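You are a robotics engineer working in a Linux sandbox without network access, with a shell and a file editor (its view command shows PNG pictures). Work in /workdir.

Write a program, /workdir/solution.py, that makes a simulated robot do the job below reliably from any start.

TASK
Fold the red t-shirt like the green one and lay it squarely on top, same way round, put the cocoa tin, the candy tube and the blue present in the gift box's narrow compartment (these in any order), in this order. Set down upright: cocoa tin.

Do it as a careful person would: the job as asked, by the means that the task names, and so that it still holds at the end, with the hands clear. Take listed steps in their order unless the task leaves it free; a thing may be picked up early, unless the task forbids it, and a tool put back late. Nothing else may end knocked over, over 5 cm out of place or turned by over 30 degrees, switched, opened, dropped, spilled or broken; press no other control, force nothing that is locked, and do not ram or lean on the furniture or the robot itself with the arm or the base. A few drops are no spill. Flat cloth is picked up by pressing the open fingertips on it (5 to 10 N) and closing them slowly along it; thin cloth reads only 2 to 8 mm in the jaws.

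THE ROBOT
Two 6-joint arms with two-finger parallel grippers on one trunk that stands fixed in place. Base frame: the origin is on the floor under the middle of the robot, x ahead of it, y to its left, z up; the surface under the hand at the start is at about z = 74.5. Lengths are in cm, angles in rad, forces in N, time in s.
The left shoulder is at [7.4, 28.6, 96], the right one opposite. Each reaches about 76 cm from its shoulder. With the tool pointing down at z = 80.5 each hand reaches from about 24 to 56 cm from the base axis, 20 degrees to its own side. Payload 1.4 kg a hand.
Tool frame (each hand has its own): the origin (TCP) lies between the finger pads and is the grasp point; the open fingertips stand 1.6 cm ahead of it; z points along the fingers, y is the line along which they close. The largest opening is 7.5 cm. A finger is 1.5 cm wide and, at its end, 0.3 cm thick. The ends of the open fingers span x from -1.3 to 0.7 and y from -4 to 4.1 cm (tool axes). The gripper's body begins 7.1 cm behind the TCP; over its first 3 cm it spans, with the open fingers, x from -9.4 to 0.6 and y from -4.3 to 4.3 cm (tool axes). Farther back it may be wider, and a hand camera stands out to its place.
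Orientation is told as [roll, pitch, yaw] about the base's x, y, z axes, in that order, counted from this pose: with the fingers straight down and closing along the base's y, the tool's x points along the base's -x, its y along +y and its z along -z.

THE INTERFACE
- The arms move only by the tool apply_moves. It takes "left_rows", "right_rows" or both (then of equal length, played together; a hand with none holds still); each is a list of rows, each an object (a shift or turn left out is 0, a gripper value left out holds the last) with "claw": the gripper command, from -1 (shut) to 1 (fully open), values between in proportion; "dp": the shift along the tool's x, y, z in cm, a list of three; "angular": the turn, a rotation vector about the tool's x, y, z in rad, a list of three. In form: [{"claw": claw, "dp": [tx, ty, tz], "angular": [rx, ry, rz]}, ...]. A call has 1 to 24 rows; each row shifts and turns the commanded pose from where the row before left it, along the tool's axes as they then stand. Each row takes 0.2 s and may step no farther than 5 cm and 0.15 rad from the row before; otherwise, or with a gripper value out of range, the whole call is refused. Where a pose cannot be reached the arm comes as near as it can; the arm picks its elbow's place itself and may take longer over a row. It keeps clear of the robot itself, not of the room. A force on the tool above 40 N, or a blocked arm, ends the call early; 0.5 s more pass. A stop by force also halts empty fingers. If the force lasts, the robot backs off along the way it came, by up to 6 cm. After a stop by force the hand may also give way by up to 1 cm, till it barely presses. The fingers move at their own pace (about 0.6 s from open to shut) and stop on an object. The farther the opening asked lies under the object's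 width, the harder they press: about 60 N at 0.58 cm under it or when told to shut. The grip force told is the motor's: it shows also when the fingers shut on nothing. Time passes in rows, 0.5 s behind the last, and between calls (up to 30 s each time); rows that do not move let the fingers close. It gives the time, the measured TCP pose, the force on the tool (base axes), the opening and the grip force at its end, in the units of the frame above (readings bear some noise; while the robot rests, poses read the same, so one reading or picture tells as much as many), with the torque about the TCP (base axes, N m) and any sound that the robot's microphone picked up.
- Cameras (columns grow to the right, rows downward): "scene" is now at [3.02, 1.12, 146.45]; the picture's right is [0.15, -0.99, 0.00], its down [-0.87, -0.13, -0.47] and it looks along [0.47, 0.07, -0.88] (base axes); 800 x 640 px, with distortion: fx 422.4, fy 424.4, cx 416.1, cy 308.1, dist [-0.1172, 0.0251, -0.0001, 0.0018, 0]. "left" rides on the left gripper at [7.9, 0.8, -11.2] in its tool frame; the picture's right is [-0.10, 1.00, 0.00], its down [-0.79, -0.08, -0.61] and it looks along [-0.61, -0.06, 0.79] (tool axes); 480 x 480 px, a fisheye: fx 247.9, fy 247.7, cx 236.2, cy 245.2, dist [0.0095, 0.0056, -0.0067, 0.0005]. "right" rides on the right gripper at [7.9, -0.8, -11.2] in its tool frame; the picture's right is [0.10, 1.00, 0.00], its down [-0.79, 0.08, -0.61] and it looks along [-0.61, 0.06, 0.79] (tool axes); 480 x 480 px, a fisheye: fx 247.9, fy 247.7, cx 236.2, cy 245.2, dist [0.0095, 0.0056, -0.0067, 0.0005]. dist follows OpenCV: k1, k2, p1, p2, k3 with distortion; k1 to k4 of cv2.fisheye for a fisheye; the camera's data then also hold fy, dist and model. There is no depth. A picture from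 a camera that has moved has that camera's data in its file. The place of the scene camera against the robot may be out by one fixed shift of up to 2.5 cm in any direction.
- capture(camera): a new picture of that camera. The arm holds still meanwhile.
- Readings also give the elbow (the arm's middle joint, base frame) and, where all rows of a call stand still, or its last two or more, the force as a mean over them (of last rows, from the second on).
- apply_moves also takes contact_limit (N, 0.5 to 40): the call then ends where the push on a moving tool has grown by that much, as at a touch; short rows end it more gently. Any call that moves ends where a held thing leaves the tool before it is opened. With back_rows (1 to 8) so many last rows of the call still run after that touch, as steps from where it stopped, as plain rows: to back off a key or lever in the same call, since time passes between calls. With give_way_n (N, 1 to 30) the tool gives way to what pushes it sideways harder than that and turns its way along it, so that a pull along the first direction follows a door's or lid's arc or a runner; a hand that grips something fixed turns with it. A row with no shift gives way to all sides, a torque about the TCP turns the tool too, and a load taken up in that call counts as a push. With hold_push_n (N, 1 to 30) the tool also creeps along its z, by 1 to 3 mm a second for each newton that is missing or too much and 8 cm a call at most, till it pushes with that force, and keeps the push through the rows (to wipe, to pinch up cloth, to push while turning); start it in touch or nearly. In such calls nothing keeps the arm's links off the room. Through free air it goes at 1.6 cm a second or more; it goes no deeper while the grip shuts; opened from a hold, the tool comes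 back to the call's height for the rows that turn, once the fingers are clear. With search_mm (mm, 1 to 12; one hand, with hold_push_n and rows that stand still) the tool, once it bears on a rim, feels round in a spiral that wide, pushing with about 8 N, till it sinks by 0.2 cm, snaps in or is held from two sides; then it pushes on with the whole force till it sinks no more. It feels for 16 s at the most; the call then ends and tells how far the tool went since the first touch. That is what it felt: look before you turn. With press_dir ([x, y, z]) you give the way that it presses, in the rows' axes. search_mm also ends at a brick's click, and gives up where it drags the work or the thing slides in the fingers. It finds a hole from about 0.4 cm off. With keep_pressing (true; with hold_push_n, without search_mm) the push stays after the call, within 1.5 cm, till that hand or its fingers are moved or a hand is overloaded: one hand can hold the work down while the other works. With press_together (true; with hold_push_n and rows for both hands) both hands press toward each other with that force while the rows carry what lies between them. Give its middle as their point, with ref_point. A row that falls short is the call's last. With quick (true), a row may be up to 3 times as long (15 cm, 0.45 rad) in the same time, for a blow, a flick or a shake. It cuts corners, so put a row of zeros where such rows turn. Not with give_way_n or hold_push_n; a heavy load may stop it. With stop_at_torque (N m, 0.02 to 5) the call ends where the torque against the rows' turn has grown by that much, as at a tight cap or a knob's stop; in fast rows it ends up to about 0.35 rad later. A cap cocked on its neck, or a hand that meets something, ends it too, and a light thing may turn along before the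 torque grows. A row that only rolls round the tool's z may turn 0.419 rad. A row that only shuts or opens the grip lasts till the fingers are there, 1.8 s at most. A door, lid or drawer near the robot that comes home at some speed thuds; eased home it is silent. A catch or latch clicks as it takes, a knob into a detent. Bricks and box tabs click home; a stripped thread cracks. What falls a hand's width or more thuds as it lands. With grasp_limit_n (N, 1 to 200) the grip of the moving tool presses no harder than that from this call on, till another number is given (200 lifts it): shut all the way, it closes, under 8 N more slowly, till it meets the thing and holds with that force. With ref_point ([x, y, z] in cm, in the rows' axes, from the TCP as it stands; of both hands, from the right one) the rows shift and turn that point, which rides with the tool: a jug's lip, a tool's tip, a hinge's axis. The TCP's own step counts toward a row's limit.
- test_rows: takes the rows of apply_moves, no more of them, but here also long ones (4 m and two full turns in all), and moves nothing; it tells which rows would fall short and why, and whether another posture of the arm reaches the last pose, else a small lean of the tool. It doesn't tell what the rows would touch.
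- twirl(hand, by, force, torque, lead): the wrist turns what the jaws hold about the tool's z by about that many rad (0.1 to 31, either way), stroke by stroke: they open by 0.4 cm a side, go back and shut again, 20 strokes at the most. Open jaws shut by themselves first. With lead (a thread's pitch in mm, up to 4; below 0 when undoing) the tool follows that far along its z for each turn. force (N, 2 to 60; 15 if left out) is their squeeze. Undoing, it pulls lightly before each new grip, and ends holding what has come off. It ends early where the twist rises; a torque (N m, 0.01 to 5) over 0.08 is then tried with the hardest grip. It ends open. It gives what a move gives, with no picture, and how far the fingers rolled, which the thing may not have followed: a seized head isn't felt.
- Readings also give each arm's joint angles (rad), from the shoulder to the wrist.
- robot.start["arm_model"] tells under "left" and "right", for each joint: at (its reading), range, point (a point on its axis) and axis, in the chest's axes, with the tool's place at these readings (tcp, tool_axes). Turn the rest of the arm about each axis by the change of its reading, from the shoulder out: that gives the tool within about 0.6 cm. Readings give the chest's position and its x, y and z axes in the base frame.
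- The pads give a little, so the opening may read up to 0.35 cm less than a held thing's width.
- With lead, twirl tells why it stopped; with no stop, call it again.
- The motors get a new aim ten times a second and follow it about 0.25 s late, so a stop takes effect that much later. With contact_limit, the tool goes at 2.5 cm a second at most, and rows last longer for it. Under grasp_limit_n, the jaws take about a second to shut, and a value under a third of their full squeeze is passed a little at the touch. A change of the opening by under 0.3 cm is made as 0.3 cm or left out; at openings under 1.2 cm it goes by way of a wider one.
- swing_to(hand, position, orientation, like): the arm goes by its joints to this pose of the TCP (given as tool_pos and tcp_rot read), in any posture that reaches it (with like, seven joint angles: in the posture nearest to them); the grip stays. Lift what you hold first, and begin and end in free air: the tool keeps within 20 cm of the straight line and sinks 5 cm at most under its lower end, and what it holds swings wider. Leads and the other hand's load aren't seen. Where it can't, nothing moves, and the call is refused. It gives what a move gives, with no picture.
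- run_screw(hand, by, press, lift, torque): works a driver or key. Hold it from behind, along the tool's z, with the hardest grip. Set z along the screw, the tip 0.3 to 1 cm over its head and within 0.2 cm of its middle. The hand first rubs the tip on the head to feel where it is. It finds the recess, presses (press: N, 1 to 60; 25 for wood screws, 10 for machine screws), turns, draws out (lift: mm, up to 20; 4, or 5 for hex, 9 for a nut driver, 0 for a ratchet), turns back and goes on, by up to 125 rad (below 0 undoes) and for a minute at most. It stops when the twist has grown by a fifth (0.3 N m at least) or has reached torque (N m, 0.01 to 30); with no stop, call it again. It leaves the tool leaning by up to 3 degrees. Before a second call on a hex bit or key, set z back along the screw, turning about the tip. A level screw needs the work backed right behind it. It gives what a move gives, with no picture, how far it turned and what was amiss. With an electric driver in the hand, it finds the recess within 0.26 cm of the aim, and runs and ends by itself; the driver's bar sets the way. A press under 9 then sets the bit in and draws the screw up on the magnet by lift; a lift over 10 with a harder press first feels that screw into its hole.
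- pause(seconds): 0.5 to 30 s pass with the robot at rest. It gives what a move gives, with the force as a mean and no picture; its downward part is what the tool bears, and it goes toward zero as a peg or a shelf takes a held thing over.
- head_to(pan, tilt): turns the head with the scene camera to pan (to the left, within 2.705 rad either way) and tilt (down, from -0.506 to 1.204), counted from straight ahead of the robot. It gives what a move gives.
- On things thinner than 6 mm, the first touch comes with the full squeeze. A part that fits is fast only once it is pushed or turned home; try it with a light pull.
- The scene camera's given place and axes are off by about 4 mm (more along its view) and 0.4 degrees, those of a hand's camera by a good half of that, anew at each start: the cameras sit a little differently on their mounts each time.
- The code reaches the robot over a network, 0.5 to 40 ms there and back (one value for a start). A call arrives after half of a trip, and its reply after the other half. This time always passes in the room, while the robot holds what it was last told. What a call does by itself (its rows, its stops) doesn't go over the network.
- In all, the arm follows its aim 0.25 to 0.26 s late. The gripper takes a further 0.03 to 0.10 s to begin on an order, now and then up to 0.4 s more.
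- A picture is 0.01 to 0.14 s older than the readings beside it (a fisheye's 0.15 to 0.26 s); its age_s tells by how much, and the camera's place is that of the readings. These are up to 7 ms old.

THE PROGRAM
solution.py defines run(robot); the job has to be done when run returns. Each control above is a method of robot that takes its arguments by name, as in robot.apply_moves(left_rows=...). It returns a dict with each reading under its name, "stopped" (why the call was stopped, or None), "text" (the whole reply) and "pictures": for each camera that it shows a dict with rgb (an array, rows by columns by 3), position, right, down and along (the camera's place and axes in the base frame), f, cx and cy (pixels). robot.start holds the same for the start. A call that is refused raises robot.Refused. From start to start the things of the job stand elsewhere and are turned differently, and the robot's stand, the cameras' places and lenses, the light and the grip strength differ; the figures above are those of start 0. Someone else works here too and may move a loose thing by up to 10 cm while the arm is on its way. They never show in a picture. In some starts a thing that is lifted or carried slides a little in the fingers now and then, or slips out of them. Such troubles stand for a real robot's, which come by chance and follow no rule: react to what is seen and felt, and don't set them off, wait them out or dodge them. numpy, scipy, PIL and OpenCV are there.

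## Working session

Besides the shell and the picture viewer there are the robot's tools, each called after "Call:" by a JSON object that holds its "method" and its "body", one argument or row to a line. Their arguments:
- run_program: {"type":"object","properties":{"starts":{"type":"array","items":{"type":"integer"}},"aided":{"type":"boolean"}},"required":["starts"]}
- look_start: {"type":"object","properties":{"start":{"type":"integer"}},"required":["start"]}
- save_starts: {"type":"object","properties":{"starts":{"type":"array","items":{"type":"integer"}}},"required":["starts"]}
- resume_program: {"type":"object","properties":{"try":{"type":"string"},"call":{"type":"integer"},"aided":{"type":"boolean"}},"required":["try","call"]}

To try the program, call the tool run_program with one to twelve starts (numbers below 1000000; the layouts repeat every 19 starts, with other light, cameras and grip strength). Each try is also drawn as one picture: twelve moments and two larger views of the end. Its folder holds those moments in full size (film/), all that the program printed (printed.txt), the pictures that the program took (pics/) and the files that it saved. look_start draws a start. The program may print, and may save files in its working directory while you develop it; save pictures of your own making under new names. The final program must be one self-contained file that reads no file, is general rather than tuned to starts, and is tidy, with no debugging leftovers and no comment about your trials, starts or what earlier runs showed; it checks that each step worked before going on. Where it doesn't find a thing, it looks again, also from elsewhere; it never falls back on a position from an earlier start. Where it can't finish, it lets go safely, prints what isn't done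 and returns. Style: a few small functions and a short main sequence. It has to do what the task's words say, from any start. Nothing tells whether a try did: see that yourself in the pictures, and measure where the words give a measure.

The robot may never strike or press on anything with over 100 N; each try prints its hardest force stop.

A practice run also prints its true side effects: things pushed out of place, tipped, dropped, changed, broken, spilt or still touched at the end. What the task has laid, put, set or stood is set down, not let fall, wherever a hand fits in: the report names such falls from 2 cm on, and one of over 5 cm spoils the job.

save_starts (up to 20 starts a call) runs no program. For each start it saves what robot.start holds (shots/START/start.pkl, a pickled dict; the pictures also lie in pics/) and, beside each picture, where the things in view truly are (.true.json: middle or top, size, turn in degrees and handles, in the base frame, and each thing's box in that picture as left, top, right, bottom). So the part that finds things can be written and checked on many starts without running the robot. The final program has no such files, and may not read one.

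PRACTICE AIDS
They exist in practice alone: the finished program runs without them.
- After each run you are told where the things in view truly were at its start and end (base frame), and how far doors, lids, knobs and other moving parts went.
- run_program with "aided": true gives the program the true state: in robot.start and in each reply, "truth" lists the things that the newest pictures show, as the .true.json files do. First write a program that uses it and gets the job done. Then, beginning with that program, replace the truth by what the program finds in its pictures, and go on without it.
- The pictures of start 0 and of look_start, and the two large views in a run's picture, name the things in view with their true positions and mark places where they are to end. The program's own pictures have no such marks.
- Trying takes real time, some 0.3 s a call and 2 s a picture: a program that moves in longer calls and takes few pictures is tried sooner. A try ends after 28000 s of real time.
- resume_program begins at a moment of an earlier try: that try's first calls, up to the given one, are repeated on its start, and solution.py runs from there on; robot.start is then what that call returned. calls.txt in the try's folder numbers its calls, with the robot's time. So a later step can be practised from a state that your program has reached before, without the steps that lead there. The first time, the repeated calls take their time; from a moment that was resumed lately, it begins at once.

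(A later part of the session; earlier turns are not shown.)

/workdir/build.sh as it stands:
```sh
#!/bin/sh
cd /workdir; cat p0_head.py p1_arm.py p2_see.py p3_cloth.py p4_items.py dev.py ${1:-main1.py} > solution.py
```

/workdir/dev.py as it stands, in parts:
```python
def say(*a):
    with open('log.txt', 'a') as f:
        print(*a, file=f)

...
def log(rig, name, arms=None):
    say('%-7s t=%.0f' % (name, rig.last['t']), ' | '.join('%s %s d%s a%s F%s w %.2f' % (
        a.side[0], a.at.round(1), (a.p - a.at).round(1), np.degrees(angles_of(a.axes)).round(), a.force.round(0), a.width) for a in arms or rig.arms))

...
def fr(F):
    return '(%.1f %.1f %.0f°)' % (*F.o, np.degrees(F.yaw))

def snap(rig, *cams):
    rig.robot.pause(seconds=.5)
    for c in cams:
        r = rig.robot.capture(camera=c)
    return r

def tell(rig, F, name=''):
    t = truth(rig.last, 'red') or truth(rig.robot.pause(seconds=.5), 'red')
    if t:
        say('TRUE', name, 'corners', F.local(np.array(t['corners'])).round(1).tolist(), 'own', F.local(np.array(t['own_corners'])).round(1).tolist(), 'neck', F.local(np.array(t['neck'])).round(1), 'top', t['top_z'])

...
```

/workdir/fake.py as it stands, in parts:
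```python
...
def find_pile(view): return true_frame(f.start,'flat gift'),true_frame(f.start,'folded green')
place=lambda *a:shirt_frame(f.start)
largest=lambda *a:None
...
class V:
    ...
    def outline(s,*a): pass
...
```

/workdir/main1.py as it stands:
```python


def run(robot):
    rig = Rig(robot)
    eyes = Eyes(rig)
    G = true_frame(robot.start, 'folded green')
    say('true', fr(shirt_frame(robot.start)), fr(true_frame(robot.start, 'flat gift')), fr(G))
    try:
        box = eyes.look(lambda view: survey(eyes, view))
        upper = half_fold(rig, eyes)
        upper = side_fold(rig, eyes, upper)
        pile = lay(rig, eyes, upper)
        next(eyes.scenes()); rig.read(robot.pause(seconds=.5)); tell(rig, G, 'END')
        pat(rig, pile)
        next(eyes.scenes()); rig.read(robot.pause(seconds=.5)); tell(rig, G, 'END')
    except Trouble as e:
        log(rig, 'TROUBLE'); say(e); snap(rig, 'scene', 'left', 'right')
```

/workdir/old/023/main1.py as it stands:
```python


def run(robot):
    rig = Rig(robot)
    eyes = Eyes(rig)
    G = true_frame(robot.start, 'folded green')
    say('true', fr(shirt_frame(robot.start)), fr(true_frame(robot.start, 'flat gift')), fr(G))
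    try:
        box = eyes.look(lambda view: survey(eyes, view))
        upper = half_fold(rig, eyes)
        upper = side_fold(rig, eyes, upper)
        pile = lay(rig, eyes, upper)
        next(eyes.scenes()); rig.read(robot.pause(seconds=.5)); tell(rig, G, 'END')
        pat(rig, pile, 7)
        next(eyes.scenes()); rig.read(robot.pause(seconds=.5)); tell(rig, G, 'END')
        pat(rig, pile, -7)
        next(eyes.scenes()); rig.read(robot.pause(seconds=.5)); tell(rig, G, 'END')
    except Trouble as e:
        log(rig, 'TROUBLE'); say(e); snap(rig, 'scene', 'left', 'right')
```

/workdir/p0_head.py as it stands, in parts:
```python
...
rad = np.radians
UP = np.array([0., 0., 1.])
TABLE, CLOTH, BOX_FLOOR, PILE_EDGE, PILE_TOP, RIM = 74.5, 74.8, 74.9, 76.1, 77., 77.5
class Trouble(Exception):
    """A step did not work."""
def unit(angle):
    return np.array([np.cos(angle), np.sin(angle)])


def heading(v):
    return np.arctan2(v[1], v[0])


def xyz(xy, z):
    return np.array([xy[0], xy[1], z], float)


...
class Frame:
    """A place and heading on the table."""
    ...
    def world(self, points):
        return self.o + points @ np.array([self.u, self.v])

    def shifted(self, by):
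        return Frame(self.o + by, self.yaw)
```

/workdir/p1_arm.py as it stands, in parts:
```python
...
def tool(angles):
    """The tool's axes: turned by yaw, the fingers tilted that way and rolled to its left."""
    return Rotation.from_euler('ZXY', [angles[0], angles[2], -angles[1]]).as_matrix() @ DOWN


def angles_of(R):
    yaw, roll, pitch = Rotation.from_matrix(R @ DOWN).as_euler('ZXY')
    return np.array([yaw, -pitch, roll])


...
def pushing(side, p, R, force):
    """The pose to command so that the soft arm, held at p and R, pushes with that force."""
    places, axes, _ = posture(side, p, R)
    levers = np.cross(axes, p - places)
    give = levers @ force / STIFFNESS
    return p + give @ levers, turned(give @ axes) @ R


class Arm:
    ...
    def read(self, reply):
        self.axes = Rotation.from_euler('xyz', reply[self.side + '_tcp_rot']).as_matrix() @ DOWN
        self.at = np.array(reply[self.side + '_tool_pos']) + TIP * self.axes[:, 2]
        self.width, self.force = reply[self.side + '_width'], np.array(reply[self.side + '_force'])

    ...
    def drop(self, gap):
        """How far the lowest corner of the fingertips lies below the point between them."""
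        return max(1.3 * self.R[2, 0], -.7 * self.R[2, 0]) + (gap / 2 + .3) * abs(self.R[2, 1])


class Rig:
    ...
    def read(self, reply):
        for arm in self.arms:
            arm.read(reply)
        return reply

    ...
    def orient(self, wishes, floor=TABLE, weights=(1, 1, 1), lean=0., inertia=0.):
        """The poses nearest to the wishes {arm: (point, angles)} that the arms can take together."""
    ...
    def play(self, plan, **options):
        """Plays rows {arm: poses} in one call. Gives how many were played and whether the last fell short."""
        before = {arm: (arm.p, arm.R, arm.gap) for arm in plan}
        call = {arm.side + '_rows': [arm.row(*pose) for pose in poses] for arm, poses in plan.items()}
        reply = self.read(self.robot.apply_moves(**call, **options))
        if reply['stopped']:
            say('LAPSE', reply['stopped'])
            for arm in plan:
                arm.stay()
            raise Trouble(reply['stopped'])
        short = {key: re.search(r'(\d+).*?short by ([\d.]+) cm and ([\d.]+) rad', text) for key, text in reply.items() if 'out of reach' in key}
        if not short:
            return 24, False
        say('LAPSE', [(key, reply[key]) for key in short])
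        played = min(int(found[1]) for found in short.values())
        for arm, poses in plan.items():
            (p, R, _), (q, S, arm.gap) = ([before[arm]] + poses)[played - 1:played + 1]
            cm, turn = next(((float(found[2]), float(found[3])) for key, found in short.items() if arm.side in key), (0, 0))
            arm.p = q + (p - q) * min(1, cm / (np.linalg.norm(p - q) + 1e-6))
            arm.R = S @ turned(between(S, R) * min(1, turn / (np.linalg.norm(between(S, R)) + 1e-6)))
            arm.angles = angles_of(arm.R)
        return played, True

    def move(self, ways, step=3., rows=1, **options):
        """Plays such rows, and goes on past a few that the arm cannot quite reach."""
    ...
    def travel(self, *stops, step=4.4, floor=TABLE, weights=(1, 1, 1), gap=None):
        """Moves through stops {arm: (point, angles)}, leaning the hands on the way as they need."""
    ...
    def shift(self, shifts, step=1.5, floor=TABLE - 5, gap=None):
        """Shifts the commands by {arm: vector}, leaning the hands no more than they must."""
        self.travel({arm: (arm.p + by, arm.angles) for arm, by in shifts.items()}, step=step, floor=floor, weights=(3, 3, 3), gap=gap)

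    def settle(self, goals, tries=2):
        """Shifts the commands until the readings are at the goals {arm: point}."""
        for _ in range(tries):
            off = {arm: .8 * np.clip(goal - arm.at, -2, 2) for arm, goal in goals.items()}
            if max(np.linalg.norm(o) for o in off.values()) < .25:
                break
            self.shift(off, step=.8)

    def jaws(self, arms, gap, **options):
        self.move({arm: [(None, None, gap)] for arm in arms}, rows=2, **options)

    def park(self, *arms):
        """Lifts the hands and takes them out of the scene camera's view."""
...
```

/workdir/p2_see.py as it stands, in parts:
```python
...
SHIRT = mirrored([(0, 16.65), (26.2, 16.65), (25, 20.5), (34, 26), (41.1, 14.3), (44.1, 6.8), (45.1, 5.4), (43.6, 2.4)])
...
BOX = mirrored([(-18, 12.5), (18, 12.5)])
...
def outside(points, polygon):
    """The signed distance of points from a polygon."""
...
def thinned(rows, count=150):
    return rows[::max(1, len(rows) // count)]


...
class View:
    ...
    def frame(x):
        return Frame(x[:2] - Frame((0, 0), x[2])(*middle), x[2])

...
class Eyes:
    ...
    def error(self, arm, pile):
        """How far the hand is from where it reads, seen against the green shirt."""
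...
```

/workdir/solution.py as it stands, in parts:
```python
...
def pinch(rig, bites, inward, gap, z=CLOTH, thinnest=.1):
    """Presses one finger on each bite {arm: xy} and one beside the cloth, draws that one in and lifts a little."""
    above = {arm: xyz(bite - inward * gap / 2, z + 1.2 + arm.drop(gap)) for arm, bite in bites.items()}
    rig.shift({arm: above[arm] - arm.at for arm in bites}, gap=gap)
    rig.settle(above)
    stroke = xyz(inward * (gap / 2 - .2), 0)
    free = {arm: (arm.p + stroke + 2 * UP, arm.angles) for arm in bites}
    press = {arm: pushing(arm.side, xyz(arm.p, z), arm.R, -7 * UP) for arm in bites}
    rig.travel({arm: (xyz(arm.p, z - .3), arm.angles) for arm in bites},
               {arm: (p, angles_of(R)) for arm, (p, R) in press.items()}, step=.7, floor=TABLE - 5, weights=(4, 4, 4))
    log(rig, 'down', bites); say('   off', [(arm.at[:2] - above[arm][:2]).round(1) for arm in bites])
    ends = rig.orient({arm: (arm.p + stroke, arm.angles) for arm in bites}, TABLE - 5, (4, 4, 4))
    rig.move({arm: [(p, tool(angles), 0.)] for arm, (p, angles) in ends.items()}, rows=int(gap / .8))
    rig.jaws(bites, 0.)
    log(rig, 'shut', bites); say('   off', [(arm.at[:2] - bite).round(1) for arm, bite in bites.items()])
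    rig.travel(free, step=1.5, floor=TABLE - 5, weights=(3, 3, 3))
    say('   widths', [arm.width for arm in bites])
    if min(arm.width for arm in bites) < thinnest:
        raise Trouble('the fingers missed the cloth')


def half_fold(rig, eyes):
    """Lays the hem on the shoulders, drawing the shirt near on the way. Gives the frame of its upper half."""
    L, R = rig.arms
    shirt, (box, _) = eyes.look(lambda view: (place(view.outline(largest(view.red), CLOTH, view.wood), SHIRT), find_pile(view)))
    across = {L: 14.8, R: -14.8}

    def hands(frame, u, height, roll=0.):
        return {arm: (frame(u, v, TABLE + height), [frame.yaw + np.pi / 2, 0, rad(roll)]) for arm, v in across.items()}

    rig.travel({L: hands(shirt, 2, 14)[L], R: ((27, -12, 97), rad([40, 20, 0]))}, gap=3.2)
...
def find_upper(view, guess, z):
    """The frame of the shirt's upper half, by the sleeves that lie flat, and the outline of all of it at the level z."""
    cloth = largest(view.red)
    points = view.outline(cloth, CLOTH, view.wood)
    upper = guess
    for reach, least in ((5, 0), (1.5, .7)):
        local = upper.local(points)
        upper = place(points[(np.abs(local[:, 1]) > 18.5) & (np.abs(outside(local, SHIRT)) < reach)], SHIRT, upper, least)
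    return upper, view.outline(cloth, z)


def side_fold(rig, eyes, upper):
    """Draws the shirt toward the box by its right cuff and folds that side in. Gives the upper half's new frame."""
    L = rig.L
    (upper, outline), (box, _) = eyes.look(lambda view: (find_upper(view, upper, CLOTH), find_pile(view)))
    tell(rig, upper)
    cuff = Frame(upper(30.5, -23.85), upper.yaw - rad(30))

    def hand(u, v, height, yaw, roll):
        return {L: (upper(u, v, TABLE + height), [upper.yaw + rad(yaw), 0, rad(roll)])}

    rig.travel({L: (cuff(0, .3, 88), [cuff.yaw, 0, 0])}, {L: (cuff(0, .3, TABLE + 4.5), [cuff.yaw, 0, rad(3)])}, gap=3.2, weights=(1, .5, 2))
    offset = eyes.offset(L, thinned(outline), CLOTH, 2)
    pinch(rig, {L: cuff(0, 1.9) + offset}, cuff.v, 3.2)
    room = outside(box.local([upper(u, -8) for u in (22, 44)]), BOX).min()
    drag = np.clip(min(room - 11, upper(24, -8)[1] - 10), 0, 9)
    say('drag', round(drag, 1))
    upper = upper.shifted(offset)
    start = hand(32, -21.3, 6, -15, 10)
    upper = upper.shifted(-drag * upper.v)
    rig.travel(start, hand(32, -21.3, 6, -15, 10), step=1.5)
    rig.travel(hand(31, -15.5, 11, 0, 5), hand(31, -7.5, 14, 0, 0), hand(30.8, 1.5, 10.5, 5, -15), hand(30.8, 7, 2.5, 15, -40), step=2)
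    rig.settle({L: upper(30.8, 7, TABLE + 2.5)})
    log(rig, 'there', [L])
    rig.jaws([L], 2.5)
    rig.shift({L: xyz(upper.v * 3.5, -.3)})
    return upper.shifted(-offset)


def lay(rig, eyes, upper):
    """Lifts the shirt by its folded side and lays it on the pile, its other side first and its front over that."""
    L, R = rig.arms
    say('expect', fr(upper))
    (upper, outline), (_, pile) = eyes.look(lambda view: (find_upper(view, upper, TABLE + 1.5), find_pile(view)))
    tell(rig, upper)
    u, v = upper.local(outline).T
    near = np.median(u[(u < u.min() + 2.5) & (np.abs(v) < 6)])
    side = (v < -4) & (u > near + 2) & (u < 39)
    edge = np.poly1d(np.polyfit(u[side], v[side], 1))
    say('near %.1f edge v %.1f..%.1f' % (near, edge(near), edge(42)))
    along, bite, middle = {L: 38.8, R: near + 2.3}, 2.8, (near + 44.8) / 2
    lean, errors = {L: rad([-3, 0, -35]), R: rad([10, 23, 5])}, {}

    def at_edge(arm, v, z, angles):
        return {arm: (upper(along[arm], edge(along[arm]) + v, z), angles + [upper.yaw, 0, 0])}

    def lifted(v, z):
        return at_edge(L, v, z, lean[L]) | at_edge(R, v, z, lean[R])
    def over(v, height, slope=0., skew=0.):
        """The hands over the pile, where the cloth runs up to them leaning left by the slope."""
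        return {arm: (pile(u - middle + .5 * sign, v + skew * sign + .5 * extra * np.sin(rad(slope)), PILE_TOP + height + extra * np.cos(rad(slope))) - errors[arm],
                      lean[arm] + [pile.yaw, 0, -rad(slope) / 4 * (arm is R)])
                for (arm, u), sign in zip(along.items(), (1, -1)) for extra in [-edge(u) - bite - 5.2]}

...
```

```bash
cd /workdir; python - <<'E'
s=open('p1_arm.py').read()
s=s.replace("""{key: re.search(r'(\\d+).*?short by ([\\d.]+) cm and ([\\d.]+) rad', text) for key, text in reply.items() if 'out of reach' in key}""",
"""{key.split()[0]: [float(n) for n in re.findall(r'\\d+\\.?\\d*', text)] for key, text in reply.items() if 'out of reach' in key}""")
s=s.replace("say('LAPSE', [(key, reply[key]) for key in short])","say('LAPSE', [(key[:5], text) for key, text in reply.items() if 'out of reach' in key])")
s=s.replace("played = min(int(found[1]) for found in short.values())","played = int(min(numbers[0] for numbers in short.values()))")
s=s.replace("cm, turn = next(((float(found[2]), float(found[3])) for key, found in short.items() if arm.side in key), (0, 0))","cm, turn = short.get(arm.side, (0, 0))[-2:]")
open('p1_arm.py','w').write(s)
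E
cat > p3_cloth.py <<'E'


# ---------------------------------------------------------------- the shirt

SIDE_FOLD = 7.8


def nip(rig, bites, inward, gap, z):
    """Presses one finger on each bite {arm: xy} and one beside the cloth, draws that one in and lifts a little."""
    above = {arm: xyz(bite - inward * gap / 2, z + 1.2 + arm.drop(gap)) for arm, bite in bites.items()}
    rig.jaws([arm for arm in bites], gap)
    rig.shift({arm: above[arm] - arm.at for arm in bites})
    rig.settle(above)
    stroke = xyz(inward * (gap / 2 - .2), 0)
    free = {arm: (arm.p + stroke + 2 * UP, arm.angles) for arm in bites}
    press = {arm: pushing(arm.side, xyz(arm.p, z), arm.R, -7 * UP) for arm in bites}
    rig.travel({arm: (xyz(arm.p, z - .3), arm.angles) for arm in bites},
               {arm: (p, angles_of(R)) for arm, (p, R) in press.items()}, step=.7, floor=TABLE - 5, weights=(4, 4, 4))
    log(rig, 'down', bites); say('   off', [(arm.at[:2] - above[arm][:2]).round(1) for arm in bites])
    ends = rig.orient({arm: (arm.p + stroke, arm.angles) for arm in bites}, TABLE - 5, (4, 4, 4))
    rig.move({arm: [(p, tool(angles), 0.)] for arm, (p, angles) in ends.items()}, rows=int(gap / .8))
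    rig.jaws(bites, 0.)
    log(rig, 'shut', bites); say('   off', [(arm.at[:2] - bite).round(1) for arm, bite in bites.items()])
    rig.travel(free, step=1.5, floor=TABLE - 5, weights=(3, 3, 3))
    say('   widths', [arm.width for arm in bites])


def pinch(rig, bites, inward, gap, z=CLOTH, thinnest=.1):
    """Takes the cloth at the bites {arm: xy}. A hand that gets too little of it tries again, deeper."""
    for deeper in (0, .6, 1.2):
        nip(rig, {arm: bite + deeper * inward for arm, bite in bites.items()}, inward, gap, z)
        bites = {arm: bite for arm, bite in bites.items() if arm.width < thinnest}
        if not bites:
            return
        say('RETRY pinch')
    raise Trouble('the fingers missed the cloth')


def check_hold(*arms):
    if min(arm.width for arm in arms) < .06:
        raise Trouble('the cloth slipped out of the fingers')


def half_fold(rig, eyes):
    """Lays the hem on the shoulders, drawing the shirt near on the way. Gives the frame of its upper half."""
    L, R = rig.arms
    shirt, (box, _) = eyes.look(lambda view: (place(view.outline(largest(view.red), CLOTH, view.wood), SHIRT), find_pile(view)))
    across = {L: 14.8, R: -14.8}

    def hands(frame, u, height, roll=0.):
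        return {arm: (frame(u, v, TABLE + height), [frame.yaw + np.pi / 2, 0, rad(roll)]) for arm, v in across.items()}

    rig.travel({L: hands(shirt, 2, 14)[L], R: ((27, -12, 97), rad([40, 20, 0]))}, gap=3.2)
    rig.travel(hands(shirt, 1.5, 12), hands(shirt, .1, 4.5, -3), weights=(1, .5, 2))
    pinch(rig, {arm: shirt(1.7, v) + eyes.offset(arm, shirt.world(SHIRT), CLOTH, 2) for arm, v in across.items()}, shirt.u, 3.2)
    half = np.linalg.norm(L.at - R.at) / 2 + .3
    across.update({L: half, R: -half})
    near = max(29, shirt.world(SHIRT)[:, 0].min() - 1)
    clear = max(box(u, 12.5)[1] for u in (-12, 0)) + 28.5
    upper = Frame((near - 21.3, np.clip(shirt(28, 0)[1], clear, max(clear, 25))), 0.)
    say('aim', fr(upper))
    rig.travel(hands(shirt, 2, 6), hands(upper, 17, 14), hands(upper, 15.8, 25), hands(upper, 22, 21), hands(upper, 32, 14), step=2.5)
    check_hold(L, R)
    left, right = (upper(34, v) + eyes.offset(arm, upper.world(SHIRT), CLOTH, 3) for arm, v in across.items())
    yaw = heading(left - right) - np.pi / 2
    upper = Frame((left + right) / 2 - 34 * unit(yaw), yaw)
    say('upper', fr(upper))
    end = hands(upper, 38.7, 1.6, 15)
    rig.travel(hands(upper, 35.2, 12, 5), hands(upper, 37.8, 6.5, 10), end, step=1.5, floor=RIM, weights=(1, .5, 3))
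    rig.settle({arm: p for arm, (p, _) in end.items()})
    log(rig, 'there')
    check_hold(L, R)
    rig.jaws(across, 2.)
    rig.shift({arm: xyz(1.2 * upper.u, TABLE + .5 + arm.drop(2.) - arm.at[2]) for arm in across}, step=.8, floor=RIM - 2)
    rig.shift({arm: xyz(2.3 * upper.u, 0) for arm in across}, step=1., floor=RIM - 2)
    log(rig, 'wiped')
    return upper


def find_upper(view, guess, z):
    """The frame of the shirt's upper half, by the sleeves that lie flat, and the outline of all of it at the level z."""
    cloth = largest(view.red)
    points = view.outline(cloth, CLOTH, view.wood)
    upper = guess
    for reach, least in ((5, 0), (1.5, .7)):
        local = upper.local(points)
        upper = place(points[(np.abs(local[:, 1]) > 18.5) & (np.abs(outside(local, SHIRT)) < reach)], SHIRT, upper, least)
    return upper, view.outline(cloth, z)


def side_fold(rig, eyes, upper):
    """Draws the shirt toward the box by its right cuff and folds that side in. Gives the upper half's new frame."""
    L = rig.L
    (upper, outline), (box, _) = eyes.look(lambda view: (find_upper(view, upper, CLOTH), find_pile(view)))
    tell(rig, upper)
    cuff = Frame(upper(30.5, -23.85), upper.yaw - rad(30))

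    def hand(u, v, height, yaw, roll):
        return {L: (upper(u, v, TABLE + height), [upper.yaw + rad(yaw), 0, rad(roll)])}

    rig.travel({L: (cuff(0, .3, 88), [cuff.yaw, 0, 0])}, {L: (cuff(0, .3, TABLE + 4.5), [cuff.yaw, 0, rad(3)])}, gap=3.2, weights=(1, .5, 2))
    offset = eyes.offset(L, thinned(outline), CLOTH, 2)
    pinch(rig, {L: cuff(0, 1.9) + offset}, cuff.v, 3.2)
    room = outside(box.local([upper(u, -8) for u in (22, 44)]), BOX).min()
    drag = np.clip(min(room - 11, upper(24, -8)[1] - 10), 0, 9)
    say('drag', round(drag, 1))
    upper = upper.shifted(offset)
    start = hand(32, -21.3, 6, -15, 10)
    upper = upper.shifted(-drag * upper.v)
    rig.travel(start, hand(32, -21.3, 6, -15, 10), step=1.5)
    end = hand(30.8, 7.8, 2.5, 15, -40)
    rig.travel(hand(31, -15.5, 11, 0, 5), hand(31, -7.5, 14, 0, 0), hand(30.8, 2, 10.5, 5, -15), end, step=2)
    rig.settle({L: end[L][0]})
    log(rig, 'there', [L])
    check_hold(L)
    rig.jaws([L], 2.5)
    rig.shift({L: xyz(upper.v * 3.5, -.3)})
    return upper.shifted(-offset)


def lay(rig, eyes, upper):
    """Lifts the shirt by its folded side and lays it on the pile, its other side first and its front over that."""
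    L, R = rig.arms
    say('expect', fr(upper))
    (upper, outline), (_, pile) = eyes.look(lambda view: (find_upper(view, upper, TABLE + 1.5), find_pile(view)))
    tell(rig, upper)
    u, v = upper.local(outline).T
    near = np.median(u[(u < u.min() + 2.5) & (np.abs(v) < 6)])
    side = (v < -4) & (u > near + 2) & (u < 39)
    edge = np.poly1d(np.polyfit(u[side], v[side], 1))
    say('near %.1f edge v %.1f..%.1f' % (near, edge(near), edge(42)))
    along, bite, middle = {L: 38.8, R: near + 2.3}, 2.8, (near + 43.2) / 2
    lean, errors = {L: rad([-3, 0, -35]), R: rad([10, 23, 5])}, {}

    def at_edge(arm, v, z, angles):
        return {arm: (upper(along[arm], edge(along[arm]) + v, z), angles + [upper.yaw, 0, 0])}

    def lifted(v, z):
        return at_edge(L, v, z, lean[L]) | at_edge(R, v, z, lean[R])

    def over(v, height, slope=0., skew=0.):
        """The hands over the pile, where the cloth runs up to them leaning left by the slope."""
        hands = {}
        for arm, sign in (L, 1), (R, -1):
            up, left = unit(rad(slope)) * (.5 * sign - (edge(along[arm]) + SIDE_FOLD) * np.array([1, .5]))
            hands[arm] = (pile(along[arm] - middle + .1 * sign, v + left + skew * sign, PILE_TOP + height + up) - errors[arm],
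                          lean[arm] + [pile.yaw, 0, -rad(slope) / 3 * (arm is R)])
        return hands

    for arm, look, angles in ((L, rad([-3, 0, -25]), rad([0, 0, 6])), (R, rad([10, 12, 0]), rad([10, 20, 8]))):
        spot = max(along[arm] - middle, 29 - pile.o[0], -6), 4
        rig.travel({arm: (pile(*spot, 92), look + [pile.yaw, 0, 0])}, {arm: (pile(*spot, 85), look + [pile.yaw, 0, 0])}, gap=5.2)
        errors[arm] = eyes.error(arm, pile)
        rig.travel(at_edge(arm, -3 * (arm is R), 86, angles), at_edge(arm, .2, TABLE + 6, angles), weights=(1.2, .7, 4))
        spot = upper(along[arm], edge(along[arm]) + bite) + eyes.offset(arm, thinned(outline), TABLE + 1.5, 2)
        pinch(rig, {arm: spot}, upper.v, 5.2, TABLE + .5, .3)
        if arm is L:
            rig.travel({L: (xyz(L.p, TABLE + 3), lean[L] + [upper.yaw, 0, 0])})
    rig.travel(lifted(3, 90), lifted(-3, 106), over(2.5, 33.5), step=2.5, weights=(1, 1, .5))
    rig.read(rig.robot.pause(seconds=1))
    check_hold(L, R)
    log(rig, 'hang'); snap(rig, 'right'); rig.read(rig.robot.pause(seconds=.5)); tell(rig, pile, 'HANG')
    rig.travel(over(1.5, 31, 0, .5), over(-5.5, 24, 0, 1), over(-9, 19.5, 0, 1), over(-8.5, 15.5, 10, 1), step=1.5, floor=RIM, weights=(1, 1, .5))
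    end = over(6.2, 3, 90)
    rig.travel(over(-6.5, 13, 20, .5), over(-1.5, 9.5, 45), over(3.5, 6, 70), end, step=1.5, floor=RIM)
    rig.settle({arm: p + pile(pile.local(arm.at)[0] - pile.local(p)[0], 0, 0) - pile(0, 0, 0) for arm, (p, _) in end.items()})
    log(rig, 'laid'); snap(rig, 'left', 'right'); rig.read(rig.robot.pause(seconds=.5)); tell(rig, pile, 'LAID')
    rig.jaws(along, 4.)
    rig.shift({arm: xyz(2.5 * pile.v, 1.5) for arm in along})
    eyes.shift[:2] -= errors[R][:2]
    return pile.shifted(-errors[R][:2])


def pat(rig, pile):
    """Strokes both side folds outward and presses them flat."""
    R = rig.R
    angles = [pile.yaw, rad(20), 0]
    rig.park(rig.L)
    for u, start, v in (-7, 4, 7), (0, 4, 7), (7, 4, 7), (7, -6, -7), (0, -6, -7), (-7, -6, -7):
        rig.travel({R: (pile(u, start, PILE_TOP + 7), angles)}, gap=2.)
        p, axes = pushing(R.side, pile(u, v, PILE_TOP + 1), R.R, -5 * UP)
        rig.travel({R: (pile(u, start, PILE_TOP + 2.5), R.angles)}, {R: (pile(u, (start + 2 * v) / 3, PILE_TOP + 1), R.angles)},
                   {R: (p, angles_of(axes))}, step=1., floor=TABLE - 5, weights=(4, 4, 4))
        log(rig, 'pat', [R])
        rig.travel({R: (pile(u, v, PILE_TOP + 2), angles)}, {R: (pile(u, v, PILE_TOP + 7), angles)}, step=3, floor=TABLE - 5)
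E
./build.sh main1.py; timeout 550 python fake.py 3 10 14 12
```

```text
3
   t=129
10
   t=126
14
   t=130
12
   t=132
```

Call:
{"method": "run_program", "body": {
  "starts": [0,2,3,4,6,7,8,9,10,12,14,16],
  "aided": true
}}

```text
start 0: the program ran to its end; ended at 185 s after 123 calls; force stops 0; side effects: none; picture: runs/025_start0/film.png
truly, at the start (base frame, cm): red t-shirt middle [45.0, 32.1, 74.7], its own corners (two of the hem, then the upper outer ends) [[21.6, 15.8, 74.7], [22.1, 49.1, 74.7], [56.9, 57.1, 74.8], [56.1, 6.7, 74.8]], the middle of its top edge [65.3, 31.8, 74.7], 100% lying open; cocoa tin middle [37.2, -37.6, 77.5], turned -13.0 degrees; gift box's narrow compartment top [61.1, -13.6, 74.9], turned -89.0 degrees; candy tube middle [28.7, -40.2, 78.2], turned 169.0 degrees; blue present middle [52.3, -39.6, 76.3], turned -17.0 degrees; folded green t-shirt middle [42.9, -13.9, 75.9], turned -89.0 degrees; flat gift box middle [47.8, -13.8, 76.0], turned -89.0 degrees
truly, at the end (base frame, cm): red t-shirt middle [42.5, -14.2, 78.1], its own corners (two of the hem, then the upper outer ends) [[51.9, -4.7, 78.3], [51.1, -15.8, 77.1], [47.1, -14.3, 77.1], [46.0, -17.1, 78.4]], the middle of its top edge [53.0, -12.0, 77.5], 31% lying open; cocoa tin middle [37.2, -37.6, 77.5], turned -13.0 degrees; gift box's narrow compartment top [61.1, -13.6, 74.9], turned -89.0 degrees; candy tube middle [28.7, -40.2, 78.2], turned 169.0 degrees; blue present middle [52.3, -39.6, 76.3], turned -17.0 degrees; folded green t-shirt middle [42.9, -13.9, 75.9], turned -90.0 degrees; flat gift box middle [47.8, -13.8, 76.0], turned -89.0 degrees

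start 2: the program ran to its end; ended at 196 s after 124 calls; force stops 0; side effects: none; picture: runs/025_start2/film.png
truly, at the start (base frame, cm): red t-shirt middle [47.9, 26.8, 74.7], its own corners (two of the hem, then the upper outer ends) [[25.9, 8.7, 74.7], [23.7, 42.0, 74.7], [57.7, 52.8, 74.8], [61.0, 2.4, 74.8]], the middle of its top edge [68.1, 28.1, 74.7], 100% lying open; cocoa tin middle [24.4, -34.9, 77.5], turned 16.0 degrees; gift box's narrow compartment top [62.3, -16.7, 74.9], turned -92.0 degrees; candy tube middle [46.5, -33.8, 78.2], turned -74.0 degrees; blue present middle [40.3, -40.6, 76.3], turned -173.0 degrees; folded green t-shirt middle [44.1, -16.1, 75.9], turned -93.0 degrees; flat gift box middle [49.0, -16.2, 76.0], turned -92.0 degrees
truly, at the end (base frame, cm): red t-shirt middle [43.8, -15.2, 78.1], its own corners (two of the hem, then the upper outer ends) [[52.6, -12.6, 78.4], [54.3, -22.9, 78.2], [47.3, -16.6, 77.1], [45.9, -19.5, 77.5]], the middle of its top edge [53.8, -14.4, 78.5], 29% lying open; cocoa tin middle [24.4, -34.9, 77.5], turned 16.0 degrees; gift box's narrow compartment top [62.3, -16.4, 74.9], turned -92.0 degrees; candy tube middle [46.5, -33.8, 78.2], turned -74.0 degrees; blue present middle [40.3, -40.6, 76.3], turned -173.0 degrees; folded green t-shirt middle [44.2, -15.8, 75.9], turned -92.0 degrees

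start 3: the program ran to its end; ended at 191 s after 121 calls; force stops 0; side effects: none; picture: runs/025_start3/film.png
truly, at the start (base frame, cm): red t-shirt middle [54.9, 36.4, 74.7], its own corners (two of the hem, then the upper outer ends) [[33.8, 17.2, 74.7], [30.0, 50.3, 74.7], [63.5, 62.7, 74.8], [69.2, 12.6, 74.8]], the middle of its top edge [75.1, 38.7, 74.7], 100% lying open; cocoa tin middle [51.3, -30.1, 77.5], turned 14.0 degrees; gift box's narrow compartment top [59.5, -9.4, 74.9], turned -91.0 degrees; candy tube middle [27.5, -27.6, 78.2], turned -157.0 degrees; blue present middle [37.7, -34.1, 76.3], turned -26.0 degrees; folded green t-shirt middle [41.4, -9.1, 75.9], turned -91.0 degrees; flat gift box middle [46.3, -9.2, 76.0], turned -91.0 degrees
truly, at the end (base frame, cm): red t-shirt middle [41.1, -9.3, 78.1], its own corners (two of the hem, then the upper outer ends) [[50.2, -6.2, 78.0], [52.1, -17.2, 75.7], [45.7, -9.5, 77.1], [42.6, -12.6, 78.3]], the middle of its top edge [50.6, -9.3, 78.8], 30% lying open; cocoa tin middle [51.3, -30.1, 77.5], turned 14.0 degrees; gift box's narrow compartment top [59.5, -9.3, 74.9], turned -91.0 degrees; candy tube middle [27.5, -27.6, 78.2], turned -157.0 degrees; blue present middle [37.7, -34.1, 76.3], turned -26.0 degrees; folded green t-shirt middle [41.4, -9.0, 75.9], turned -91.0 degrees

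start 4: the program ran to its end; ended at 188 s after 121 calls; force stops 0; side effects: none; picture: runs/025_start4/film.png
truly, at the start (base frame, cm): red t-shirt middle [50.6, 29.2, 74.7], its own corners (two of the hem, then the upper outer ends) [[24.0, 18.9, 74.7], [32.3, 51.1, 74.7], [68.0, 50.8, 74.8], [55.4, 2.0, 74.8]], the middle of its top edge [70.2, 24.2, 74.7], 100% lying open; cocoa tin middle [32.0, -35.2, 77.5], turned -40.0 degrees; gift box's narrow compartment top [57.0, -12.5, 74.9], turned -83.0 degrees; candy tube middle [55.7, -35.7, 78.2], turned 23.0 degrees; blue present middle [40.7, -33.5, 76.3], turned 26.0 degrees; folded green t-shirt middle [39.0, -14.7, 75.9], turned -84.0 degrees; flat gift box middle [43.9, -14.0, 76.0], turned -83.0 degrees
truly, at the end (base frame, cm): red t-shirt middle [38.6, -14.5, 78.2], its own corners (two of the hem, then the upper outer ends) [[46.4, -12.8, 77.1], [46.2, -16.6, 78.4], [42.6, -12.7, 77.4], [41.2, -13.7, 77.7]], the middle of its top edge [49.3, -12.5, 77.4], 30% lying open; cocoa tin middle [32.0, -35.2, 77.5], turned -40.0 degrees; gift box's narrow compartment top [57.0, -12.2, 74.9], turned -83.0 degrees; candy tube middle [55.7, -35.7, 78.2], turned 23.0 degrees; blue present middle [40.7, -33.5, 76.3], turned 26.0 degrees; folded green t-shirt middle [38.9, -14.4, 75.9], turned -84.0 degrees; flat gift box middle [43.8, -13.8, 76.0], turned -83.0 degrees

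start 6: the program ran to its end; ended at 180 s after 122 calls; force stops 0; side effects: none; picture: runs/025_start6/film.png
truly, at the start (base frame, cm): red t-shirt middle [48.3, 29.6, 74.7], its own corners (two of the hem, then the upper outer ends) [[22.6, 17.3, 74.7], [28.5, 50.1, 74.7], [64.1, 52.4, 74.8], [55.1, 2.7, 74.8]], the middle of its top edge [68.3, 26.0, 74.7], 100% lying open; cocoa tin middle [29.7, -40.2, 77.5], turned 3.0 degrees; gift box's narrow compartment top [55.5, -14.9, 74.9], turned -95.0 degrees; candy tube middle [35.6, -32.3, 78.2], turned 63.0 degrees; blue present middle [51.0, -41.0, 76.3], turned -109.0 degrees; folded green t-shirt middle [37.4, -13.3, 75.9], turned -96.0 degrees; flat gift box middle [42.3, -13.7, 76.0], turned -95.0 degrees
truly, at the end (base frame, cm): red t-shirt middle [38.1, -12.5, 78.2], its own corners (two of the hem, then the upper outer ends) [[47.0, -9.5, 77.1], [46.8, -17.8, 78.5], [40.8, -11.7, 77.1], [38.0, -14.9, 78.6]], the middle of its top edge [47.8, -13.5, 78.1], 29% lying open; cocoa tin middle [29.7, -40.2, 77.5], turned 3.0 degrees; gift box's narrow compartment top [55.5, -14.9, 74.9], turned -95.0 degrees; candy tube middle [35.6, -32.3, 78.2], turned 63.0 degrees; blue present middle [51.0, -41.0, 76.3], turned -109.0 degrees; folded green t-shirt middle [37.8, -12.2, 75.9], turned -93.0 degrees; flat gift box middle [42.3, -13.7, 76.0], turned -95.0 degrees

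start 7: the program ran to its end; ended at 187 s after 122 calls; force stops 0; side effects: none; picture: runs/025_start7/film.png
truly, at the start (base frame, cm): red t-shirt middle [47.9, 31.0, 74.7], its own corners (two of the hem, then the upper outer ends) [[22.7, 17.7, 74.7], [27.2, 50.7, 74.7], [62.7, 54.5, 74.8], [55.9, 4.5, 74.8]], the middle of its top edge [68.0, 28.3, 74.7], 100% lying open; cocoa tin middle [24.0, -39.3, 77.5], turned 88.0 degrees; gift box's narrow compartment top [54.0, -17.9, 74.9], turned -87.0 degrees; candy tube middle [39.7, -40.9, 78.2], turned 132.0 degrees; blue present middle [48.9, -38.9, 76.3], turned -140.0 degrees; folded green t-shirt middle [35.8, -19.1, 75.9], turned -87.0 degrees; flat gift box middle [40.7, -18.7, 76.0], turned -87.0 degrees
truly, at the end (base frame, cm): red t-shirt middle [35.1, -18.8, 78.0], its own corners (two of the hem, then the upper outer ends) [[43.5, -16.8, 77.1], [47.8, -23.0, 77.0], [38.8, -18.4, 77.1], [34.4, -22.7, 77.5]], the middle of its top edge [45.1, -17.4, 78.1], 30% lying open; cocoa tin middle [24.0, -39.3, 77.5], turned 88.0 degrees; gift box's narrow compartment top [54.0, -17.9, 74.9], turned -87.0 degrees; candy tube middle [39.7, -40.9, 78.2], turned 132.0 degrees; blue present middle [48.9, -38.9, 76.3], turned -140.0 degrees; folded green t-shirt middle [35.9, -18.7, 75.9], turned -86.0 degrees; flat gift box middle [40.7, -18.7, 76.0], turned -87.0 degrees

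start 8: the program ran to its end; ended at 183 s after 124 calls; force stops 0; side effects: none; picture: runs/025_start8/film.png
truly, at the start (base frame, cm): red t-shirt middle [46.8, 29.0, 74.7], its own corners (two of the hem, then the upper outer ends) [[24.1, 11.7, 74.7], [23.2, 45.0, 74.7], [57.6, 54.6, 74.8], [59.0, 4.1, 74.8]], the middle of its top edge [67.1, 29.6, 74.7], 100% lying open; cocoa tin middle [47.7, -40.4, 77.5], turned -120.0 degrees; gift box's narrow compartment top [61.8, -12.8, 74.9], turned -73.0 degrees; candy tube middle [25.7, -38.3, 78.2], turned 20.0 degrees; blue present middle [40.2, -39.4, 76.3], turned -79.0 degrees; folded green t-shirt middle [44.4, -18.1, 75.9], turned -74.0 degrees; flat gift box middle [49.1, -16.6, 76.0], turned -73.0 degrees
truly, at the end (base frame, cm): red t-shirt middle [43.0, -17.6, 77.9], its own corners (two of the hem, then the upper outer ends) [[51.7, -12.0, 77.1], [57.0, -21.0, 76.8], [44.6, -16.6, 77.1], [43.8, -19.3, 77.7]], the middle of its top edge [52.8, -15.1, 77.6], 32% lying open; cocoa tin middle [47.7, -40.4, 77.5], turned -120.0 degrees; gift box's narrow compartment top [61.8, -12.7, 74.9], turned -73.0 degrees; candy tube middle [25.7, -38.3, 78.2], turned 20.0 degrees; blue present middle [40.2, -39.4, 76.3], turned -79.0 degrees; folded green t-shirt middle [44.4, -17.9, 75.9], turned -74.0 degrees; flat gift box middle [49.1, -16.5, 76.0], turned -73.0 degrees

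start 9: the program ran to its end; ended at 143 s after 102 calls; force stops 0; side effects: eve tee is still touched; picture: runs/025_start9/film.png
truly, at the start (base frame, cm): red t-shirt middle [52.1, 31.6, 74.7], its own corners (two of the hem, then the upper outer ends) [[31.5, 11.9, 74.7], [26.9, 44.9, 74.7], [60.0, 58.1, 74.8], [66.9, 8.2, 74.8]], the middle of its top edge [72.2, 34.4, 74.7], 100% lying open; cocoa tin middle [33.7, -32.9, 77.5], turned -52.0 degrees; gift box's narrow compartment top [64.0, -11.3, 74.9], turned -95.0 degrees; candy tube middle [54.4, -32.6, 78.2], turned 80.0 degrees; blue present middle [47.0, -31.7, 76.3], turned 43.0 degrees; folded green t-shirt middle [45.9, -9.7, 75.9], turned -96.0 degrees; flat gift box middle [50.8, -10.1, 76.0], turned -95.0 degrees
truly, at the end (base frame, cm): red t-shirt middle [41.8, 29.4, 75.7], its own corners (two of the hem, then the upper outer ends) [[51.2, 24.9, 76.2], [45.8, 40.7, 76.6], [40.5, 50.0, 74.7], [42.9, 35.1, 76.3]], the middle of its top edge [53.4, 26.6, 75.3], 36% lying open; cocoa tin middle [33.7, -32.9, 77.5], turned -52.0 degrees; gift box's narrow compartment top [64.0, -11.3, 74.9], turned -95.0 degrees; candy tube middle [54.4, -32.6, 78.2], turned 80.0 degrees; blue present middle [47.0, -31.7, 76.3], turned 43.0 degrees; folded green t-shirt middle [45.9, -9.7, 75.9], turned -96.0 degrees; flat gift box middle [50.8, -10.1, 76.0], turned -95.0 degrees

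start 10: the program ran to its end; ended at 178 s after 122 calls; force stops 0; side effects: none; picture: runs/025_start10/film.png
truly, at the start (base frame, cm): red t-shirt middle [45.0, 30.3, 74.7], its own corners (two of the hem, then the upper outer ends) [[21.3, 14.4, 74.7], [22.5, 47.7, 74.7], [57.4, 55.1, 74.8], [55.6, 4.7, 74.8]], the middle of its top edge [65.3, 29.6, 74.7], 100% lying open; cocoa tin middle [21.1, -32.1, 77.5], turned 86.0 degrees; gift box's narrow compartment top [48.3, -9.9, 74.9], turned -89.0 degrees; candy tube middle [37.9, -28.5, 78.2], turned 172.0 degrees; blue present middle [46.2, -35.1, 76.3], turned -108.0 degrees; folded green t-shirt middle [30.1, -10.2, 75.9], turned -90.0 degrees; flat gift box middle [35.0, -10.1, 76.0], turned -89.0 degrees
truly, at the end (base frame, cm): red t-shirt middle [29.9, -9.7, 78.3], its own corners (two of the hem, then the upper outer ends) [[38.2, -9.7, 77.2], [41.0, -14.3, 77.1], [33.7, -8.6, 77.1], [28.8, -11.4, 78.0]], the middle of its top edge [39.8, -8.6, 78.6], 28% lying open; cocoa tin middle [21.1, -32.1, 77.5], turned 86.0 degrees; gift box's narrow compartment top [48.3, -9.9, 74.9], turned -89.0 degrees; candy tube middle [37.9, -28.5, 78.2], turned 172.0 degrees; blue present middle [46.2, -35.1, 76.3], turned -108.0 degrees; folded green t-shirt middle [30.1, -10.1, 75.9], turned -90.0 degrees; flat gift box middle [35.0, -10.1, 76.0], turned -89.0 degrees

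start 12: the program ran to its end; ended at 188 s after 124 calls; force stops 0; side effects: none; picture: runs/025_start12/film.png
truly, at the start (base frame, cm): red t-shirt middle [57.6, 34.0, 74.7], its own corners (two of the hem, then the upper outer ends) [[33.2, 19.3, 74.7], [35.8, 52.5, 74.7], [71.0, 58.3, 74.8], [67.1, 8.0, 74.8]], the middle of its top edge [77.8, 32.5, 74.7], 100% lying open; cocoa tin middle [33.1, -38.5, 77.5], turned 88.0 degrees; gift box's narrow compartment top [66.2, -15.6, 74.9], turned -79.0 degrees; candy tube middle [39.5, -41.2, 78.2], turned 111.0 degrees; blue present middle [53.7, -40.6, 76.3], turned 122.0 degrees; folded green t-shirt middle [48.4, -19.1, 75.9], turned -79.0 degrees; flat gift box middle [53.2, -18.1, 76.0], turned -79.0 degrees
truly, at the end (base frame, cm): red t-shirt middle [46.3, -18.1, 78.3], its own corners (two of the hem, then the upper outer ends) [[53.6, -12.3, 77.3], [56.5, -24.3, 77.7], [50.4, -18.2, 77.1], [48.1, -20.4, 78.5]], the middle of its top edge [56.0, -16.4, 77.4], 29% lying open; cocoa tin middle [33.1, -38.5, 77.5], turned 88.0 degrees; gift box's narrow compartment top [66.2, -15.6, 74.9], turned -79.0 degrees; candy tube middle [39.5, -41.2, 78.2], turned 111.0 degrees; blue present middle [53.7, -40.6, 76.3], turned 122.0 degrees; folded green t-shirt middle [48.3, -17.4, 75.9], turned -76.0 degrees

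start 14: the program ran to its end; ended at 194 s after 124 calls; force stops 0; side effects: none; picture: runs/025_start14/film.png
truly, at the start (base frame, cm): red t-shirt middle [54.1, 32.3, 74.7], its own corners (two of the hem, then the upper outer ends) [[30.1, 16.9, 74.7], [31.9, 50.1, 74.7], [66.9, 56.8, 74.8], [64.2, 6.4, 74.8]], the middle of its top edge [74.4, 31.2, 74.7], 100% lying open; cocoa tin middle [53.6, -35.0, 77.5], turned 94.0 degrees; gift box's narrow compartment top [68.0, -10.5, 74.9], turned -83.0 degrees; candy tube middle [29.4, -20.3, 78.2], turned 56.0 degrees; blue present middle [31.1, -31.9, 76.3], turned -124.0 degrees; folded green t-shirt middle [50.0, -12.7, 75.9], turned -84.0 degrees; flat gift box middle [54.9, -12.1, 76.0], turned -83.0 degrees
truly, at the end (base frame, cm): red t-shirt middle [48.6, -11.8, 78.0], its own corners (two of the hem, then the upper outer ends) [[56.0, -6.0, 77.9], [60.6, -19.2, 77.1], [54.7, -13.3, 77.1], [47.6, -14.0, 77.6]], the middle of its top edge [59.2, -9.9, 77.5], 31% lying open; cocoa tin middle [53.6, -35.0, 77.5], turned 94.0 degrees; gift box's narrow compartment top [68.0, -10.4, 74.9], turned -83.0 degrees; candy tube middle [29.4, -20.3, 78.2], turned 56.0 degrees; blue present middle [31.1, -31.9, 76.3], turned -124.0 degrees

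start 16: the program ran to its end; ended at 191 s after 125 calls; force stops 0; side effects: none; picture: runs/025_start16/film.png
truly, at the start (base frame, cm): red t-shirt middle [53.6, 21.2, 74.7], its own corners (two of the hem, then the upper outer ends) [[32.2, 2.3, 74.7], [28.9, 35.4, 74.7], [62.5, 47.4, 74.8], [67.5, -2.8, 74.8]], the middle of its top edge [73.8, 23.2, 74.7], 100% lying open; cocoa tin middle [33.8, -44.0, 77.5], turned 58.0 degrees; gift box's narrow compartment top [65.6, -24.5, 74.9], turned -104.0 degrees; candy tube middle [56.2, -45.7, 78.2], turned -141.0 degrees; blue present middle [43.4, -45.0, 76.3], turned -163.0 degrees; folded green t-shirt middle [47.9, -20.2, 75.9], turned -104.0 degrees; flat gift box middle [52.7, -21.4, 76.0], turned -104.0 degrees
truly, at the end (base frame, cm): red t-shirt middle [47.9, -21.2, 78.0], its own corners (two of the hem, then the upper outer ends) [[58.9, -19.9, 77.7], [55.5, -28.0, 77.9], [53.1, -25.3, 77.2], [47.7, -24.6, 77.7]], the middle of its top edge [58.0, -21.4, 78.1], 29% lying open; cocoa tin middle [33.8, -44.0, 77.5], turned 58.0 degrees; gift box's narrow compartment top [65.6, -24.5, 74.9], turned -104.0 degrees; candy tube middle [56.2, -45.7, 78.2], turned -141.0 degrees; blue present middle [43.4, -45.0, 76.3], turned -163.0 degrees; folded green t-shirt middle [47.9, -20.2, 75.9], turned -104.0 degrees
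```

```bash
cd /workdir; python sum.py 025; python sum.py 025 END 0 | tail -2| cut -c1-70; F=""; for s in 0 2 3 4 6 7 8 10 12 14 16; do F="$F runs/025_start$s"; done;  python fin.py v/fin.png 6 10 79.5 $F; grep -E "drag|near|fix|LAPSE|widths|off|TROUBLE|expect|place" runs/025_start9/log.txt | tail -24 | cut -c1-200
```

```text
  0 -10.9,  7.3  -9.3,-10.2   8.5,-10.1   9.5, 10.8 n 10.1, 1.7 80.1 | 20.8 -7.4..-8.4 | 0.18, 0.1 0.2 0.59 0.71
  2 -10.3,  9.0  -8.8, -6.7  10.8, -8.2   8.6, 11.1 n  9.6, 2.2 80.6 | 22.3 -7.1..-7.5 | 0.24, 0.24 0.17 0.63 0.53
  3 -10.1,  9.0  -9.9, -8.8  10.6,-10.4   8.6,  9.6 n  9.2,-0.0 80.2 | 22.2 -8.2..-8.3 | 0.22, 0.29 0.22 0.5 0.61
  4 -10.0,  9.3  -7.5,-10.1   9.8, -8.9   8.4, 10.4 n 10.5, 1.1 80.5 | 21.4 -7.6..-8.4 | 0.2, 0.18 0.22 0.36 0.54
  6  -9.1,  9.6  -8.4, -8.8   9.1,-10.0   9.8, 10.2 n 10.4, 0.9 80.8 | 22.5 -7.6..-8.1 | 0.2, 0.2 0.22 0.64 0.39
  7  -9.8,  9.3  -9.9, -8.1  12.3, -7.9   9.2,  9.1 n  9.4, 1.2 80.8 | 22.3 -6.8..-7.2 | 0.22, 0.19 0.22 0.77 0.72
  8 -10.8, 11.1 -11.4, -8.1  11.2, -9.5   9.1, 10.0 n  8.9, 0.6 80.0 | 22.3 -8.7..-9.2 | 0.2, 0.23 0.23 0.59 0.73
  9  | 22.0 -6.4..-6.6 | 0.19, 0.23 0.15 0.34 0.0 0.0 0.19 LAPSE [('right', "row 1 (row 1: the arm can't take that pose from this RETRY pinch RETRY pinch
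 10  -9.8,  9.4  -8.5, -6.3  11.2, -7.8   8.6, 10.0 n  9.7, 1.6 81.1 | 20.7 -5.9..-7.0 | 0.22, 0.18 0.22 0.75 0.37
 12 -10.9, 10.4 -11.6, -7.1   8.7, -8.8   9.1,  9.5 n  8.0, 1.2 81.3 | 22.1 -8.3..-7.6 | 0.21, 0.21 0.21 0.84 0.55
 14 -10.7, 10.7 -11.0, -7.6   9.5,-10.6   8.3, 10.6 n  9.4, 1.8 80.1 | 21.7 -8.0..-7.4 | 0.22, 0.22 0.22 0.8 0.77 LAPSE [('right', "row 1 (row 1: the arm can't take that pose from this
 16 -10.0,  7.8  -8.0, -9.6   9.1,-11.1   8.4,  9.9 n 10.1, 1.3 80.3 | 22.8 -8.4..-7.5 | 0.23, 0.23 0.2 0.4 0.82
    -10.1   9.3  -9.3  -8.1   9.8  -9.5   8.6  10.0   9.6   1.2  80.5
      0.5   1.1   1.3   1.3   1.2   1.1   0.5   0.6   0.7   0.6   0.4
     -9.6   7.8  -8.9  -9.1  10.8  -9.2   8.8   9.3   9.9   0.4  81.5
      0.6   1.0   1.1   1.3   1.3   1.3   0.5   0.7   0.6   0.6   0.3
   widths [0.15]
drag 9.0
expect (11.3 21.3 5°)
place (11.2 19.7 9°) 1.0
place (11.3 19.6 9°) 1.0
place (46.4 -9.5 -5°) 1.0
near 22.0 edge v -6.4..-6.6
fix left [0.2 0.6 0.6] [-4. -3.  1.] 1.0 210
fix left [ 0.1 -0.1  0.3] [-1. -2.  3.] 1.0 333
   off [array([ 0.1, -0. ])]
   off [array([ 0.3, -1.3])]
   widths [0.34]
fix right [-0.  -0.7 -0.1] [-3. -2.  0.] 1.0 204
fix right [ 0.   0.2 -0.1] [-1.  1. -1.] 0.88 144
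   off [array([0.1, 0.5])]
   off [array([ 0.2, -1.7])]
   widths [0.0]
   off [array([0.1, 0.7])]
   off [array([ 0.6, -3.1])]
   widths [0.0]
   off [array([0.3, 0.7])]
   off [array([ 0.4, -0.7])]
   widths [0.19]
TROUBLE t=142 l [49.8 22.4 77.8] d[ 0.1 -0.3 -0.3] a[  7.  -0. -33.] F[-1. -0.  1.] w 0.34 | r [36.1 20.5 78.5] d[ 3.3 -0.3  1.9] a[21. 25. 12.] F[ 2.  1. -1.] w 0.19
```

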